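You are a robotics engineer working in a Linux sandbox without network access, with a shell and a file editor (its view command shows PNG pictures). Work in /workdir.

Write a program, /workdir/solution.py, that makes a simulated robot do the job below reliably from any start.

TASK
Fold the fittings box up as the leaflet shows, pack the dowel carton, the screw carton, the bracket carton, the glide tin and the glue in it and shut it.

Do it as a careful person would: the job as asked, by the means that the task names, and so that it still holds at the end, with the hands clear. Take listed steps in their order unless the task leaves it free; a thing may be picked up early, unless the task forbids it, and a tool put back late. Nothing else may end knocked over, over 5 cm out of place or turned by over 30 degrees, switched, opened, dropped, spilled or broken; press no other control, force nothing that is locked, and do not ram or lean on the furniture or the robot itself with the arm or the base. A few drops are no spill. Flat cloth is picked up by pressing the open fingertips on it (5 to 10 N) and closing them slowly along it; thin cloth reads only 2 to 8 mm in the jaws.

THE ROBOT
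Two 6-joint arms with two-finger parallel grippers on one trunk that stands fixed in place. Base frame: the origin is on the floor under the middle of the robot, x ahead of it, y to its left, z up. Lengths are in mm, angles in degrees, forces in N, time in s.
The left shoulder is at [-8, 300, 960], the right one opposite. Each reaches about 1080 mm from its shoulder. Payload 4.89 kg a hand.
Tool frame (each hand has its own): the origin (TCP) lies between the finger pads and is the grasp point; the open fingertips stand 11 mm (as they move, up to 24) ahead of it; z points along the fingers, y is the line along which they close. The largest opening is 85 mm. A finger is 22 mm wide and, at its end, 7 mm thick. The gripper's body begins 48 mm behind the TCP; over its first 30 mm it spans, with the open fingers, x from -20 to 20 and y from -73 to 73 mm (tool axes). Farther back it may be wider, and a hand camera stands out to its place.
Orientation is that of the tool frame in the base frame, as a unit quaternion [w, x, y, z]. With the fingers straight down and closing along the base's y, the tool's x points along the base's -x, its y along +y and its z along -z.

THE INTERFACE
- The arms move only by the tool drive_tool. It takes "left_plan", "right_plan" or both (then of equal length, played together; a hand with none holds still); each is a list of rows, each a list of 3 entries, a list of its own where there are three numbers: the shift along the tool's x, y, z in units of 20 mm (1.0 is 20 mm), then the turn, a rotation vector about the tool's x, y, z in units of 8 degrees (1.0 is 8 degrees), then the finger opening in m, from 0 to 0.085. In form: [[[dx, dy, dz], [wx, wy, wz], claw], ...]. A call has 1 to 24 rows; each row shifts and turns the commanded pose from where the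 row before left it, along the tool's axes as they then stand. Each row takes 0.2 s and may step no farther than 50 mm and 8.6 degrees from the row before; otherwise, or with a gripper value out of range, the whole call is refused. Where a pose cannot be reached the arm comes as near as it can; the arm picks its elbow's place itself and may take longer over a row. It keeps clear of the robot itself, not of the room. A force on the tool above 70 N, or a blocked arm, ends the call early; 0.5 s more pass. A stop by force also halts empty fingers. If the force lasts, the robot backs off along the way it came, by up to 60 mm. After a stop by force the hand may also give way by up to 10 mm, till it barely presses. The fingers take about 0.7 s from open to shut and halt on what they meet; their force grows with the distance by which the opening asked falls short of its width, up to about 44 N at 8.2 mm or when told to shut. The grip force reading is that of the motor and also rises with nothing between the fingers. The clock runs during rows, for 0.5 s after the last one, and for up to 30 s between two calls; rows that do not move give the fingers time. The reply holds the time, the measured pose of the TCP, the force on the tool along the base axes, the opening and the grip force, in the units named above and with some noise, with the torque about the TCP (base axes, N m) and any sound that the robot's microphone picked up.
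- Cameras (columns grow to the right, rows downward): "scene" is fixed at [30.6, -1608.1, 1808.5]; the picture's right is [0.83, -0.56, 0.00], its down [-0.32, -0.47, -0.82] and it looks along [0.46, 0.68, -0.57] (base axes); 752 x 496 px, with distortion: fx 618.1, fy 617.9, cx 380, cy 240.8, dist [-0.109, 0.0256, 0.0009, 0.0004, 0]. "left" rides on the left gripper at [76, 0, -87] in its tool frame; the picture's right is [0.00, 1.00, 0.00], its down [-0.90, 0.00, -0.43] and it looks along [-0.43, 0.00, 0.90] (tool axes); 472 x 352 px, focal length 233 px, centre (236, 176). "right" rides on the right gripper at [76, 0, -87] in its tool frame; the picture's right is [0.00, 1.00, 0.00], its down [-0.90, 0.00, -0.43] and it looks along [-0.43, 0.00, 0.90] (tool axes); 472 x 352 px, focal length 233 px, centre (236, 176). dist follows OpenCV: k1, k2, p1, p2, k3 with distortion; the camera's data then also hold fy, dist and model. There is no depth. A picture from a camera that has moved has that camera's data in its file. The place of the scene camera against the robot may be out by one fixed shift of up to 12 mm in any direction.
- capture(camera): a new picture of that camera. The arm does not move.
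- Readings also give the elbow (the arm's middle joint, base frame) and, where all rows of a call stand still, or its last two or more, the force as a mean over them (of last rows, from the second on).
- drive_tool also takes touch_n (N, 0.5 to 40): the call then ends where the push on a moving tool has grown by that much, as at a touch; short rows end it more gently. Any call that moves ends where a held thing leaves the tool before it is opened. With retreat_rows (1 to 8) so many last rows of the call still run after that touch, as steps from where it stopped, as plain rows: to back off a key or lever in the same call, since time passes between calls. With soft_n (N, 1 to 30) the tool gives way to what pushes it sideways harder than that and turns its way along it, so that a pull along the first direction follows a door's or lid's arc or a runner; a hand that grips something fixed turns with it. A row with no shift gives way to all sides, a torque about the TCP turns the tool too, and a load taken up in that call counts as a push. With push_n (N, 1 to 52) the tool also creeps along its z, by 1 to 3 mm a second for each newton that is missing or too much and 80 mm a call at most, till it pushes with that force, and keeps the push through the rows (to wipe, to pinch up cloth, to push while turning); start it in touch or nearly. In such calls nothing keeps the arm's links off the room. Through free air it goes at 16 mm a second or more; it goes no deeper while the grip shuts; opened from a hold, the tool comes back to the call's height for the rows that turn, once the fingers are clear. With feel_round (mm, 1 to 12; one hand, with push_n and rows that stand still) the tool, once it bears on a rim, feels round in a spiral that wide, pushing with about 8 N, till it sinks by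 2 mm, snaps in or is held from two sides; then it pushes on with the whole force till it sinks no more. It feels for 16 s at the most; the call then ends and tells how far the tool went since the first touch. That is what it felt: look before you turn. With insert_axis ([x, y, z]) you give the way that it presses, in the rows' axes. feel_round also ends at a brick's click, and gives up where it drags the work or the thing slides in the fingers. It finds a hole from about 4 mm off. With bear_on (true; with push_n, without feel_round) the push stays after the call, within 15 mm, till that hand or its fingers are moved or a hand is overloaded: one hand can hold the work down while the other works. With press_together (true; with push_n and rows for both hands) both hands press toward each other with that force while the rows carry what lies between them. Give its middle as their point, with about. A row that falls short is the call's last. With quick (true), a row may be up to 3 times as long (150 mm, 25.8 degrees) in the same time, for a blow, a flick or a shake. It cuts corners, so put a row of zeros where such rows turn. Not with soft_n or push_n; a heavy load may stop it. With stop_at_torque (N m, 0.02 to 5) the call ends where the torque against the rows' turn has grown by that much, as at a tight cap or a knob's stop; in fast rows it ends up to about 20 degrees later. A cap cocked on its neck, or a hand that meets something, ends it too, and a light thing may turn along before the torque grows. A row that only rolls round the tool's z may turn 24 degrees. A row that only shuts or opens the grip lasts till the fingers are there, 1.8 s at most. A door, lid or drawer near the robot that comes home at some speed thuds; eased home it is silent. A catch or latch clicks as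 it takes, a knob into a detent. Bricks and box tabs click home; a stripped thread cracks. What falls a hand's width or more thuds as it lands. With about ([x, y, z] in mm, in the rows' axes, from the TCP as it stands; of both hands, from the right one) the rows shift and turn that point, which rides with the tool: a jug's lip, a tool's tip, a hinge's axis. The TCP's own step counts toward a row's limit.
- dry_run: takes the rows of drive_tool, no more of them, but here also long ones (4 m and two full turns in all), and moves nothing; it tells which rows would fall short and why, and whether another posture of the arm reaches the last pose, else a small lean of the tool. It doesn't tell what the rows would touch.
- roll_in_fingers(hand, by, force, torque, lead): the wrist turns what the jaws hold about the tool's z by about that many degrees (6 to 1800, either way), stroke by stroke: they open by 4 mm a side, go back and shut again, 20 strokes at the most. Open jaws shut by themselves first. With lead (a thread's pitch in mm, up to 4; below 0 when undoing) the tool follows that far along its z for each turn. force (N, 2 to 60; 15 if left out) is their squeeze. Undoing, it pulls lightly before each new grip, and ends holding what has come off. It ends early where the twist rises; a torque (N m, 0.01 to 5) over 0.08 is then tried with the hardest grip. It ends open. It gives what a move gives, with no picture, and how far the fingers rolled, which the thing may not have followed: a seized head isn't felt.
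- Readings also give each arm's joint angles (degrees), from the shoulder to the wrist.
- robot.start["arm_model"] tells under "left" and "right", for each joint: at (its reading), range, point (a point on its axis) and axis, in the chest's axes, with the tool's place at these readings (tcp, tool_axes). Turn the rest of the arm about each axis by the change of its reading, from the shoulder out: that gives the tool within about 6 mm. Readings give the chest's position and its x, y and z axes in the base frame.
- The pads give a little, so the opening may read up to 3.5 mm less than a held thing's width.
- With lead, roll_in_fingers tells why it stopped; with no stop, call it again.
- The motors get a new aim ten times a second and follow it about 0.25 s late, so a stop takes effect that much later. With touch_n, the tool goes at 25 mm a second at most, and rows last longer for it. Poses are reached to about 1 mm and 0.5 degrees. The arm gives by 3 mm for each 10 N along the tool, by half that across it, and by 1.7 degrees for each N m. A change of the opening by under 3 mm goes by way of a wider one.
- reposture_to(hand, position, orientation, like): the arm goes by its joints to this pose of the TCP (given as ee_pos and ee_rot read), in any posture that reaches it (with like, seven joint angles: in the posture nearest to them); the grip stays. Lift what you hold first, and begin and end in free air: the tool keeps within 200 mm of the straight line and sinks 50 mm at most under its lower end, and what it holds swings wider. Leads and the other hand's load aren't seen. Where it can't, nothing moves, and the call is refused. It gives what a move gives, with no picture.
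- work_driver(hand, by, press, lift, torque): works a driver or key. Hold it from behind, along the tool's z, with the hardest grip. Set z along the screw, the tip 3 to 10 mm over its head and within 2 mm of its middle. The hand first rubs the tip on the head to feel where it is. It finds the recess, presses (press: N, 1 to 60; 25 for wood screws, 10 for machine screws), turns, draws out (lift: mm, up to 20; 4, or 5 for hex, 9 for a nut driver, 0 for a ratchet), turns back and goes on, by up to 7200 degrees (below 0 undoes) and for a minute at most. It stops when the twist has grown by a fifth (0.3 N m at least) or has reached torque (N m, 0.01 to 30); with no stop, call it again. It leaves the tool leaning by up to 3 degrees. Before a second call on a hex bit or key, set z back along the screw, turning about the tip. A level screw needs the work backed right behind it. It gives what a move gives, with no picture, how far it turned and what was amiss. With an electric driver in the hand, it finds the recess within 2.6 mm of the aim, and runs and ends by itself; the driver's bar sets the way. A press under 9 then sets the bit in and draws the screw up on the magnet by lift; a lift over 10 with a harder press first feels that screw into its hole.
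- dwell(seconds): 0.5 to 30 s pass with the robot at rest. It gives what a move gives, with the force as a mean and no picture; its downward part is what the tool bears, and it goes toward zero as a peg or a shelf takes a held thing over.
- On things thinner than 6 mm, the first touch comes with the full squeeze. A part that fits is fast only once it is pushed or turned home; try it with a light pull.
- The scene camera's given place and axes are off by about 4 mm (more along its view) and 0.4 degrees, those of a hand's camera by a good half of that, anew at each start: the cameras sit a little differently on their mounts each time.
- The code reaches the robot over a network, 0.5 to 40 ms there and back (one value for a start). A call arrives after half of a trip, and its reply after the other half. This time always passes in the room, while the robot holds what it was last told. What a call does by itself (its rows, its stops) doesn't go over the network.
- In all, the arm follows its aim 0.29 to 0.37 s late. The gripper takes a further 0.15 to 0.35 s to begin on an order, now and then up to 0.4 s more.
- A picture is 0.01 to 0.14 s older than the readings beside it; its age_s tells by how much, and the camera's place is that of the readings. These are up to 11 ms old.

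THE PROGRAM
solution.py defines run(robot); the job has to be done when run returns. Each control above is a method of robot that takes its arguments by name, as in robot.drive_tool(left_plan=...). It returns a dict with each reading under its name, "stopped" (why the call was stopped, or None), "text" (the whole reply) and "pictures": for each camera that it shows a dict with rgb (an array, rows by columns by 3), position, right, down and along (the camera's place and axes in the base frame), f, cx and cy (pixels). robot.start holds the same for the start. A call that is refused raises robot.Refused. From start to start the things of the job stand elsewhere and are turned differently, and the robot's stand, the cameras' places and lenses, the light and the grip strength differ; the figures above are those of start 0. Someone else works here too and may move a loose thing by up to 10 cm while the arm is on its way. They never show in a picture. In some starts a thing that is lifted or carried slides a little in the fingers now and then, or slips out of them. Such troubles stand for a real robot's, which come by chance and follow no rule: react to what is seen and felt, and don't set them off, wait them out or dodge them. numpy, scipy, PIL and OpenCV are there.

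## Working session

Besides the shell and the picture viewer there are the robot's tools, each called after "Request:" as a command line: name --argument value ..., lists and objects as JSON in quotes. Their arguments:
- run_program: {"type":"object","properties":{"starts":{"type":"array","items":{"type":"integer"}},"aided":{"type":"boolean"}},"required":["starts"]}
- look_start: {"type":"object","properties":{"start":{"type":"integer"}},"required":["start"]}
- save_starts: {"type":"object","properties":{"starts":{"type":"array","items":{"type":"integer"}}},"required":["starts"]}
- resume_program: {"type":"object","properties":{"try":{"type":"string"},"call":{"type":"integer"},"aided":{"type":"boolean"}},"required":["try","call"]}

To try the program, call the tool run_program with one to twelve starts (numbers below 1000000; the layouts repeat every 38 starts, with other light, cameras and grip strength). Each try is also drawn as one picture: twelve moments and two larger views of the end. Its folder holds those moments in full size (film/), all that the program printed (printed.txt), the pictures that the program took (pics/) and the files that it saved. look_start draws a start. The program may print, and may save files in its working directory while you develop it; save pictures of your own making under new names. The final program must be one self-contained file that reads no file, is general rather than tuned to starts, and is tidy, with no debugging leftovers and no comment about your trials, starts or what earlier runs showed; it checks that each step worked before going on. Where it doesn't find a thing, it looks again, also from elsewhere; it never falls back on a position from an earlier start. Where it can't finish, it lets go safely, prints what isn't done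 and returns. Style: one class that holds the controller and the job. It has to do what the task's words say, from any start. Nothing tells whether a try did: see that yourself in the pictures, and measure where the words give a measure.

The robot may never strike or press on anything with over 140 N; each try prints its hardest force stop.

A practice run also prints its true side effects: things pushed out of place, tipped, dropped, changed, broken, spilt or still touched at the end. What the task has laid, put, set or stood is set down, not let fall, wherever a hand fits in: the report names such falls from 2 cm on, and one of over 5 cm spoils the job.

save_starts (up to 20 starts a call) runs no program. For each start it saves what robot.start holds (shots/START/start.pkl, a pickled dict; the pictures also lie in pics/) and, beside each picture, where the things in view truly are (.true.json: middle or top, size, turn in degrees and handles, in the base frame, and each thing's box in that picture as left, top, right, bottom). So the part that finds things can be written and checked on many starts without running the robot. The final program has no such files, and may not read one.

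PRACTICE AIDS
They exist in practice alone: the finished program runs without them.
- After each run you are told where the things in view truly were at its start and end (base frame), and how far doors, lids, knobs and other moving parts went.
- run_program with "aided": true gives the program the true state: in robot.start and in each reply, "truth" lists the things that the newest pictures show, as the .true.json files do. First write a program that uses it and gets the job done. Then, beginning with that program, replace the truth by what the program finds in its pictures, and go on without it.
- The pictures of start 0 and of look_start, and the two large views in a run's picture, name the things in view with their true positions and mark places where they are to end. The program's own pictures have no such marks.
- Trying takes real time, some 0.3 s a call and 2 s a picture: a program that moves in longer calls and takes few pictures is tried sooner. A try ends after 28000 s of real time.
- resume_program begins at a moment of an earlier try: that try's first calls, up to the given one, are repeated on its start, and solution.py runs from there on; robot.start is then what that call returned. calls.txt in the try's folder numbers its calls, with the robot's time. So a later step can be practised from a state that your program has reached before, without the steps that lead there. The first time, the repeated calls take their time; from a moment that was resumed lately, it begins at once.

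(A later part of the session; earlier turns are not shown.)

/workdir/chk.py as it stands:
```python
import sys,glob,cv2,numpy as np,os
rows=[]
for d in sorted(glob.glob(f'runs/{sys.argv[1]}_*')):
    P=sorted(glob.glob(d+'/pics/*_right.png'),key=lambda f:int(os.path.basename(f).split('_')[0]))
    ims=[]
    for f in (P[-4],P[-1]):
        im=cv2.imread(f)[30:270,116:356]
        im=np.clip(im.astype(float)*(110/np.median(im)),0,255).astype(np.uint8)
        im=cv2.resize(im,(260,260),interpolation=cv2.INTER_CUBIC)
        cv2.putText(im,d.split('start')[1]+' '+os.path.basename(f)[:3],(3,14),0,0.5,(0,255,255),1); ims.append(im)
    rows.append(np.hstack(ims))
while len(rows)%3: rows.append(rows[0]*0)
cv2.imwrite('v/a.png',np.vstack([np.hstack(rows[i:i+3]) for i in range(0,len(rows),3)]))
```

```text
truly, at the end (base frame, mm): dowel carton middle [780.0, 6.0, 756.0], turned 95.0 degrees; fittings box inside top [750.0, -40.0, 743.0], turned 95.0 degrees; bracket carton middle [705.0, 16.0, 757.0], turned 95.0 degrees; glide tin middle [710.0, -44.0, 754.0], turned -15.0 degrees; glue middle [785.0, -82.0, 753.0], turned 95.0 degrees; fittings box lid middle [747.0, -41.0, 789.0], turned to 90.9 degrees (shut 90.0, open 0.0); fittings box wall top middle [840.0, -33.0, 792.0], turned to 82.3 degrees (shut 90.0, open 0.0); fittings box left lid wing middle [758.0, -138.0, 770.0], turned to 87.9 degrees (shut 90.0, open 0.0); fittings box left side middle [760.0, -141.0, 767.0], turned to 89.9 degrees (shut 90.0, open 0.0); fittings box inner wall middle [836.0, -33.0, 768.0], turned to 96.8 degrees (shut 90.0, open 0.0); fittings box front wall middle [843.0, -32.0, 767.0], turned to 89.5 degrees (shut 90.0, open 0.0); fittings box left front ear middle [846.0, -105.0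, 767.0], turned to 89.6 degrees (shut 90.0, open 0.0); fittings box back wall middle [661.0, -48.0, 767.0], turned to 90.5 degrees (shut 90.0, open 0.0); fittings box right side middle [743.0, 61.0, 767.0], turned to 89.8 degrees (shut 90.0, open 0.0)
truly, parts that move: fittings box right back ear turns from 90 (shut) to 0 (open) degrees: 0 at the start, -69.6 to 157.2 on the way, 88.9 at the end; fittings box right side turns from 90 (shut) to 0 (open) degrees: 0 at the start, 0 to 158.1 on the way, 89.8 at the end; fittings box right lid wing turns from 90 (shut) to 0 (open) degrees: 0 at the start, 0 to 108.1 on the way, 87.9 at the end; fittings box right front ear turns from 90 (shut) to 0 (open) degrees: -0 at the start, -69.7 to 152.3 on the way, 89.6 at the end; fittings box back wall turns from 90 (shut) to 0 (open) degrees: -0 at the start, -0.2 to 90.5 on the way, 90.5 at the end; fittings box lid flap turns from 90 (shut) to 0 (open) degrees: 0 at the start, -0.1 to 164.9 on the way, 98.2 at the end; fittings box lid turns from 90 (shut) to 0 (open) degrees: 0 at the start, -0.2 to 90.9 on the way, 90.9 at the end; fittings box front wall turns from 90 (shut) to 0 (open) degrees: -0 at the start, -0.1 to 90.5 on the way, 89.5 at the end
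The box is folded, packed and shut.

start 1018: the program ran to its end; ended at 1004 s after 454 calls; force stops 0; side effects: none; picture: runs/072_start1018/film.png
truly, at the start (base frame, mm): fittings box middle [735.0, -515.0, 741.0], turned 170.0 degrees; dowel carton middle [800.0, -246.0, 753.0], turned 178.0 degrees; fittings box inside top [735.0, -517.0, 743.0], turned 170.0 degrees; screw carton middle [903.0, -226.0, 752.0], turned -84.0 degrees; bracket carton middle [932.0, -102.0, 754.0], turned -114.0 degrees; glide tin middle [677.0, -184.0, 751.0], turned 15.0 degrees; glue middle [698.0, -82.0, 750.0], turned 108.0 degrees; fittings box right side middle [611.0, -493.0, 741.0], turned to 0.0 degrees (shut 90.0, open 0.0); fittings box right back ear middle [590.0, -607.0, 741.0], turned to 0.0 degrees (shut 90.0, open 0.0); fittings box right front ear middle [631.0, -377.0, 741.0], turned to -0.0 degrees (shut 90.0, open 0.0); fittings box back wall middle [715.0, -630.0, 741.0], turned to -0.0 degrees (shut 90.0, open 0.0); fittings box right lid wing middle [580.0, -722.0, 741.0], turned to 0.0 degrees (shut 90.0, open 0.0); fittings box front wall middle [756.0, -400.0, 741.0], turned to -0.0 degrees (shut 90.0, open 0.0); fittings box wall top middle [761.0, -372.0, 741.0], turned to -0.0 degrees (shut 90.0, open 0.0); fittings box lid middle [695.0, -740.0, 741.0], turned to 0.0 degrees (shut 90.0, open 0.0); fittings box inner wall middle [766.0, -345.0, 741.0], turned to -0.0 degrees (shut 90.0, open 0.0)
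truly, at the end (base frame, mm): fittings box middle [736.0, -75.0, 741.0], turned 95.0 degrees; dowel carton middle [763.0, -27.0, 756.0], turned -86.0 degrees; fittings box inside top [734.0, -75.0, 743.0], turned 95.0 degrees; screw carton middle [701.0, -134.0, 755.0], turned -85.0 degrees; bracket carton middle [691.0, -22.0, 757.0], turned -85.0 degrees; glide tin middle [697.0, -79.0, 754.0], turned 84.0 degrees; glue middle [768.0, -118.0, 753.0], turned 94.0 degrees; fittings box lid middle [731.0, -76.0, 788.0], turned to 91.9 degrees (shut 90.0, open 0.0); fittings box wall top middle [824.0, -68.0, 792.0], turned to 82.5 degrees (shut 90.0, open 0.0); fittings box left lid wing middle [741.0, -173.0, 768.0], turned to 87.9 degrees (shut 90.0, open 0.0); fittings box left side middle [744.0, -176.0, 767.0], turned to 89.9 degrees (shut 90.0, open 0.0); fittings box inner wall middle [820.0, -68.0, 768.0], turned to 96.7 degrees (shut 90.0, open 0.0); fittings box lid flap middle [813.0, -69.0, 764.0], turned to 98.7 degrees (shut 90.0, open 0.0); fittings box front wall middle [827.0, -68.0, 767.0], turned to 89.5 degrees (shut 90.0, open 0.0); fittings box left front ear middle [829.0, -140.0, 767.0], turned to 89.6 degrees (shut 90.0, open 0.0); fittings box back wall middle [644.0, -83.0, 767.0], turned to 90.5 degrees (shut 90.0, open 0.0)
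truly, parts that move: fittings box right side turns from 90 (shut) to 0 (open) degrees: 0 at the start, 0 to 157.6 on the way, 90 at the end; fittings box right back ear turns from 90 (shut) to 0 (open) degrees: 0 at the start, -68.2 to 158 on the way, 89.7 at the end; fittings box right front ear turns from 90 (shut) to 0 (open) degrees: -0 at the start, -68.2 to 158.1 on the way, 89.6 at the end; fittings box back wall turns from 90 (shut) to 0 (open) degrees: -0 at the start, -0.2 to 90.5 on the way, 90.5 at the end; fittings box right lid wing turns from 90 (shut) to 0 (open) degrees: 0 at the start, 0 to 109.4 on the way, 87.9 at the end; fittings box front wall turns from 90 (shut) to 0 (open) degrees: -0 at the start, -0.1 to 90.7 on the way, 89.5 at the end; fittings box wall top turns from 90 (shut) to 0 (open) degrees: -0 at the start, -0 to 98.5 on the way, 82.5 at the end; fittings box lid turns from 90 (shut) to 0 (open) degrees: 0 at the start, -0.2 to 91.9 on the way, 91.9 at the end
The box is folded, packed and shut.

start 1019: the program ran to its end; ended at 1155 s after 501 calls; force stops 0; side effects: none; picture: runs/072_start1019/film.png
truly, at the start (base frame, mm): fittings box middle [793.0, -421.0, 741.0], turned -178.0 degrees; dowel carton middle [805.0, -151.0, 753.0], turned 5.0 degrees; fittings box inside top [793.0, -423.0, 743.0], turned -178.0 degrees; screw carton middle [767.0, -42.0, 752.0], turned -97.0 degrees; bracket carton middle [892.0, -169.0, 754.0], turned 87.0 degrees; glide tin middle [722.0, -145.0, 751.0], turned -125.0 degrees; glue middle [868.0, 4.0, 750.0], turned -119.0 degrees; fittings box right side middle [666.0, -425.0, 741.0], turned to 0.0 degrees (shut 90.0, open 0.0); fittings box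 right back ear middle [670.0, -541.0, 741.0], turned to 0.0 degrees (shut 90.0, open 0.0); fittings box right front ear middle [663.0, -307.0, 741.0], turned to -0.0 degrees (shut 90.0, open 0.0); fittings box right lid wing middle [683.0, -656.0, 741.0], turned to 0.0 degrees (shut 90.0, open 0.0); fittings box back wall middle [796.0, -538.0, 741.0], turned to -0.0 degrees (shut 90.0, open 0.0); fittings box front wall middle [790.0, -304.0, 741.0], turned to -0.0 degrees (shut 90.0, open 0.0); fittings box inner wall middle [788.0, -248.0, 741.0], turned to -0.0 degrees (shut 90.0, open 0.0); fittings box wall top middle [789.0, -276.0, 741.0], turned to -0.0 degrees (shut 90.0, open 0.0); fittings box lid middle [799.0, -649.0, 741.0], turned to 0.0 degrees (shut 90.0, open 0.0)
truly, at the end (base frame, mm): fittings box middle [754.0, -45.0, 741.0], turned 95.0 degrees; dowel carton middle [780.0, 2.0, 756.0], turned 95.0 degrees; fittings box inside top [752.0, -45.0, 743.0], turned 95.0 degrees; screw carton middle [718.0, -105.0, 755.0], turned -85.0 degrees; bracket carton middle [711.0, 11.0, 757.0], turned 95.0 degrees; glide tin middle [715.0, -49.0, 754.0], turned -55.0 degrees; glue middle [787.0, -90.0, 753.0], turned -85.0 degrees; fittings box lid middle [749.0, -45.0, 788.0], turned to 91.9 degrees (shut 90.0, open 0.0); fittings box wall top middle [842.0, -37.0, 792.0], turned to 81.7 degrees (shut 90.0, open 0.0); fittings box left lid wing middle [760.0, -143.0, 768.0], turned to 87.9 degrees (shut 90.0, open 0.0); fittings box left side middle [762.0, -146.0, 767.0], turned to 89.9 degrees (shut 90.0, open 0.0); fittings box inner wall middle [838.0, -38.0, 768.0], turned to 97.4 degrees (shut 90.0, open 0.0); fittings box front wall middle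 [845.0, -37.0, 767.0], turned to 89.5 degrees (shut 90.0, open 0.0); fittings box left front ear middle [848.0, -109.0, 767.0], turned to 89.6 degrees (shut 90.0, open 0.0); fittings box back wall middle [662.0, -53.0, 767.0], turned to 90.5 degrees (shut 90.0, open 0.0); fittings box right front ear middle [835.0, 34.0, 766.0], turned to 89.6 degrees (shut 90.0, open 0.0)
truly, parts that move: fittings box right side turns from 90 (shut) to 0 (open) degrees: 0 at the start, 0 to 157.9 on the way, 90.8 at the end; fittings box right back ear turns from 90 (shut) to 0 (open) degrees: 0 at the start, -69 to 155.8 on the way, 89.2 at the end; fittings box right front ear turns from 90 (shut) to 0 (open) degrees: -0 at the start, -69 to 162.7 on the way, 89.6 at the end; fittings box right lid wing turns from 90 (shut) to 0 (open) degrees: 0 at the start, 0 to 108.3 on the way, 88 at the end; fittings box back wall turns from 90 (shut) to 0 (open) degrees: -0 at the start, -0.2 to 90.5 on the way, 90.5 at the end; fittings box front wall turns from 90 (shut) to 0 (open) degrees: -0 at the start, -0 to 91.1 on the way, 89.5 at the end; fittings box inner wall turns from 90 (shut) to 0 (open) degrees: -0 at the start, -0 to 109.5 on the way, 97.4 at the end; fittings box wall top turns from 90 (shut) to 0 (open) degrees: -0 at the start, -0 to 97.7 on the way, 81.7 at the end
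The box is folded, packed and shut.
```

```bash
cd /workdir; cmp solution.py solution_run071.py && echo same; python3 chk.py 072; ls -la v/a.png; ls; wc -l solution.py
```

```text
same
-rw-r--r-- 1 agent agent 2345281 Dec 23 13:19 v/a.png
__pycache__
base.py
chk.py
dev.py
devtail.py
ed.py
geo.py
kin.py
l7.sh
lg.sh
lg2.sh
mc.py
mc2.py
mk.sh
ov.py
pics
pm.py
rp.py
runs
shots
solution.py
solution_run069.py
solution_run070.py
solution_run071.py
src
src_v1
src_v2
src_v3
src_v4
src_v5
src_v6
start0
ta.py
tc.py
tl.py
tl2.py
tm.py
tp.py
tq.py
tv.py
tv2.py
tw.py
ty.py
tz.py
v
1808 solution.py
```

View /workdir/v/a.png

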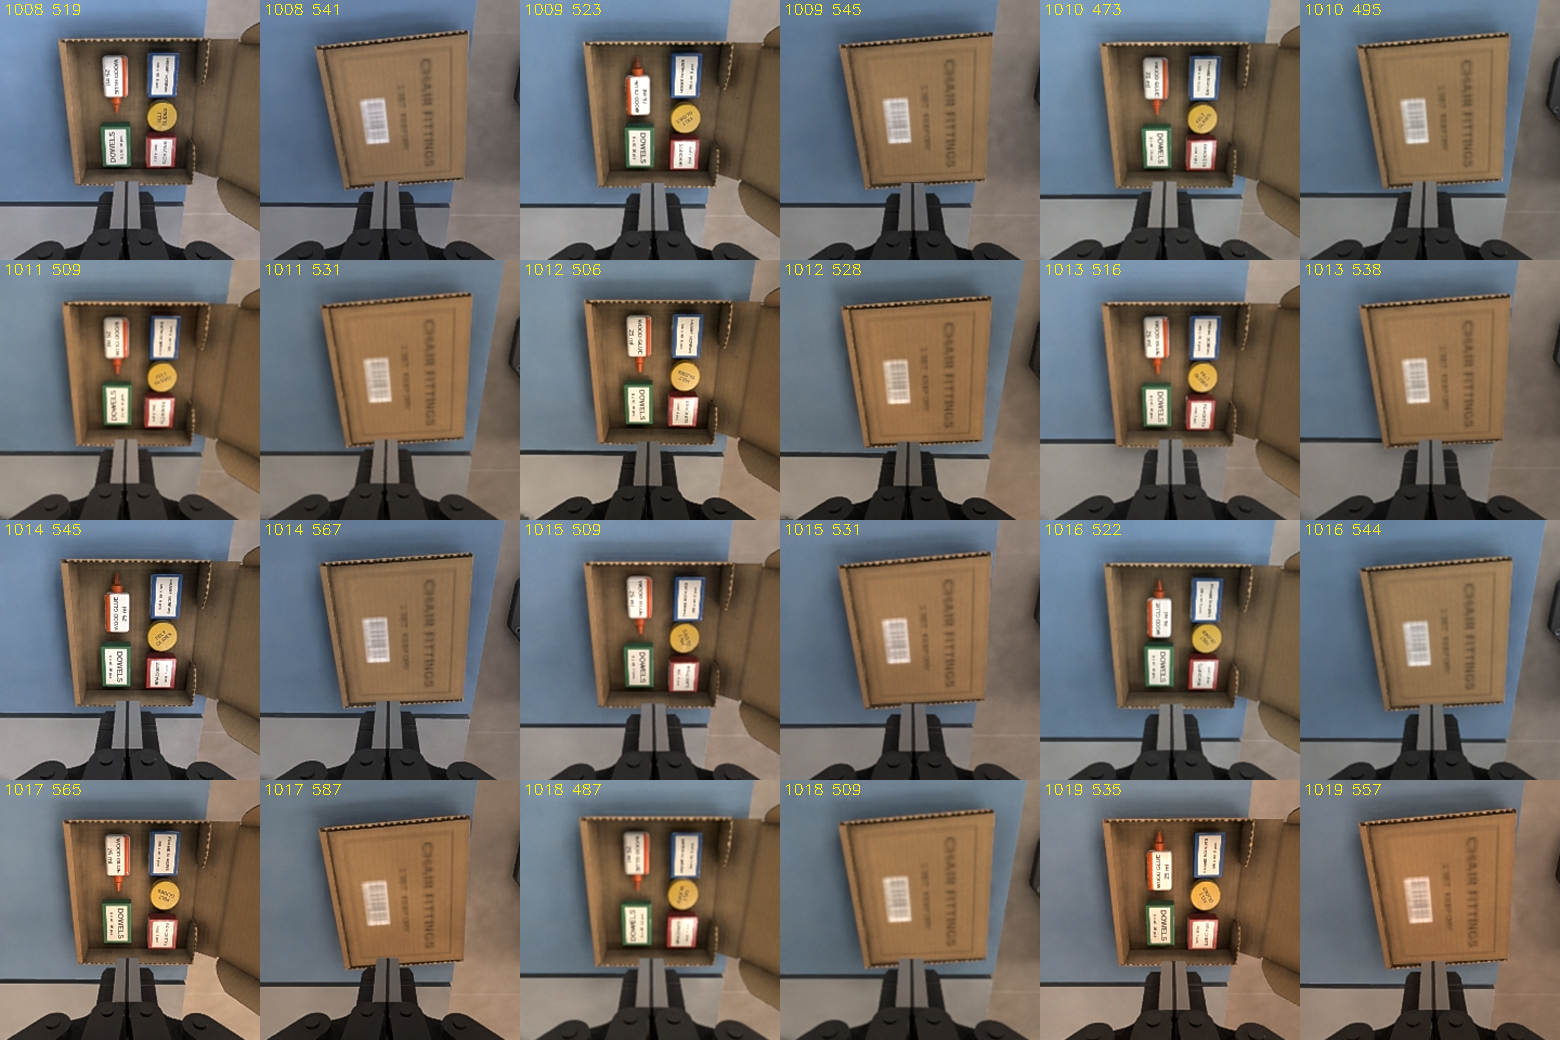

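```bash
cd /workdir; cat chk.py; ls runs | tail -30; grep -n "open(\|np.load\|imread\|imwrite\|pickle\|truth" solution.py; grep -n "^class \|^def \|^import \|^from " solution.py; grep -n -i "start [0-9]\|trial\|run 0\|debug" solution.py
```

```text
import sys,glob,cv2,numpy as np,os
rows=[]
for d in sorted(glob.glob(f'runs/{sys.argv[1]}_*')):
    P=sorted(glob.glob(d+'/pics/*_right.png'),key=lambda f:int(os.path.basename(f).split('_')[0]))
    ims=[]
    for f in (P[-4],P[-1]):
        im=cv2.imread(f)[30:270,116:356]
        im=np.clip(im.astype(float)*(110/np.median(im)),0,255).astype(np.uint8)
        im=cv2.resize(im,(260,260),interpolation=cv2.INTER_CUBIC)
        cv2.putText(im,d.split('start')[1]+' '+os.path.basename(f)[:3],(3,14),0,0.5,(0,255,255),1); ims.append(im)
    rows.append(np.hstack(ims))
while len(rows)%3: rows.append(rows[0]*0)
cv2.imwrite('v/a.png',np.vstack([np.hstack(rows[i:i+3]) for i in range(0,len(rows),3)]))
070_start118
070_start119
070_start120
070_start121
070_start122
070_start123
071_start124
071_start125
071_start126
071_start127
071_start128
071_start129
071_start130
071_start131
071_start132
071_start133
071_start154
071_start159
072_start1008
072_start1009
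072_start1010
072_start1011
072_start1012
072_start1013
072_start1014
072_start1015
072_start1016
072_start1017
072_start1018
072_start1019
6:import re
8:import cv2
9:import numpy as np
10:from scipy.optimize import least_squares
11:from scipy.spatial.transform import Rotation
55:def mirrored(half):
59:def box_panels():
85:def sin(angle):
89:def cos(angle):
93:def wrap(angle, period=360):
97:def unit(v):
101:def bearing(v):
105:def level(angle):
109:def spin(vector):
114:def frame(z, y):
121:def lean(toward, angle, x):
127:def split_turn(axes):
135:def join_turn(turn):
139:def other_hand(hand):
143:def tip_length(opening):
148:def spare_reach(hand, position, pointing):
155:def within_reach(hand, position, axes):
163:def pitched(heading, pitch):
168:def placed(points, pose):
173:def panel_frames(angles):
183:def on_lid(point, wall, lid):
188:def prism(outline, height):
192:def along_outline(outline, spacing):
202:def sample(image, pixels):
209:def paint(image, pixels):
215:def distance_from(cells):
219:def project(view, points):
224:def backproject(view, pixels, height):
230:def longest_run(flags):
236:def climb(score, start, steps, rounds=4):
251:def edge_pushes():
274:def pushed(pose, centre, turn):
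280:def flat_points(pose, points):
286:class Trouble(Exception):
290:class Slipped(Trouble):
294:class BoxPacker:
1807:def run(robot):
```

```bash
cd /workdir; for d in runs/071_* runs/072_*; do echo "== $d"; cat $d/printed.txt | tail -6; done; ls runs/072_start1014
```

```text
== runs/071_start124
The box is folded, packed and shut.
== runs/071_start125
The glue slipped; picking it up again.
The box is folded, packed and shut.
== runs/071_start126
The glue slipped; picking it up again.
The box is folded, packed and shut.
== runs/071_start127
The box is folded, packed and shut.
== runs/071_start128
The box is folded, packed and shut.
== runs/071_start129
The box is folded, packed and shut.
== runs/071_start130
The screw carton slipped; picking it up again.
The box is folded, packed and shut.
== runs/071_start131
The box is folded, packed and shut.
== runs/071_start132
The box is folded, packed and shut.
== runs/071_start133
The box is folded, packed and shut.
== runs/071_start154
The glue slipped; picking it up again.
The box is folded, packed and shut.
== runs/071_start159
The box is folded, packed and shut.
== runs/072_start1008
The box is folded, packed and shut.
== runs/072_start1009
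The box is folded, packed and shut.
== runs/072_start1010
The box is folded, packed and shut.
== runs/072_start1011
The box is folded, packed and shut.
== runs/072_start1012
The box is folded, packed and shut.
== runs/072_start1013
The dowel carton slipped; picking it up again.
The box is folded, packed and shut.
== runs/072_start1014
The screw carton slipped; picking it up again.
The dowel carton slipped; picking it up again.
The box is folded, packed and shut.
== runs/072_start1015
The box is folded, packed and shut.
== runs/072_start1016
The box is folded, packed and shut.
== runs/072_start1017
The box is folded, packed and shut.
== runs/072_start1018
The box is folded, packed and shut.
== runs/072_start1019
The box is folded, packed and shut.
calls.txt
film
film.png
pics
printed.txt
solution.py
```

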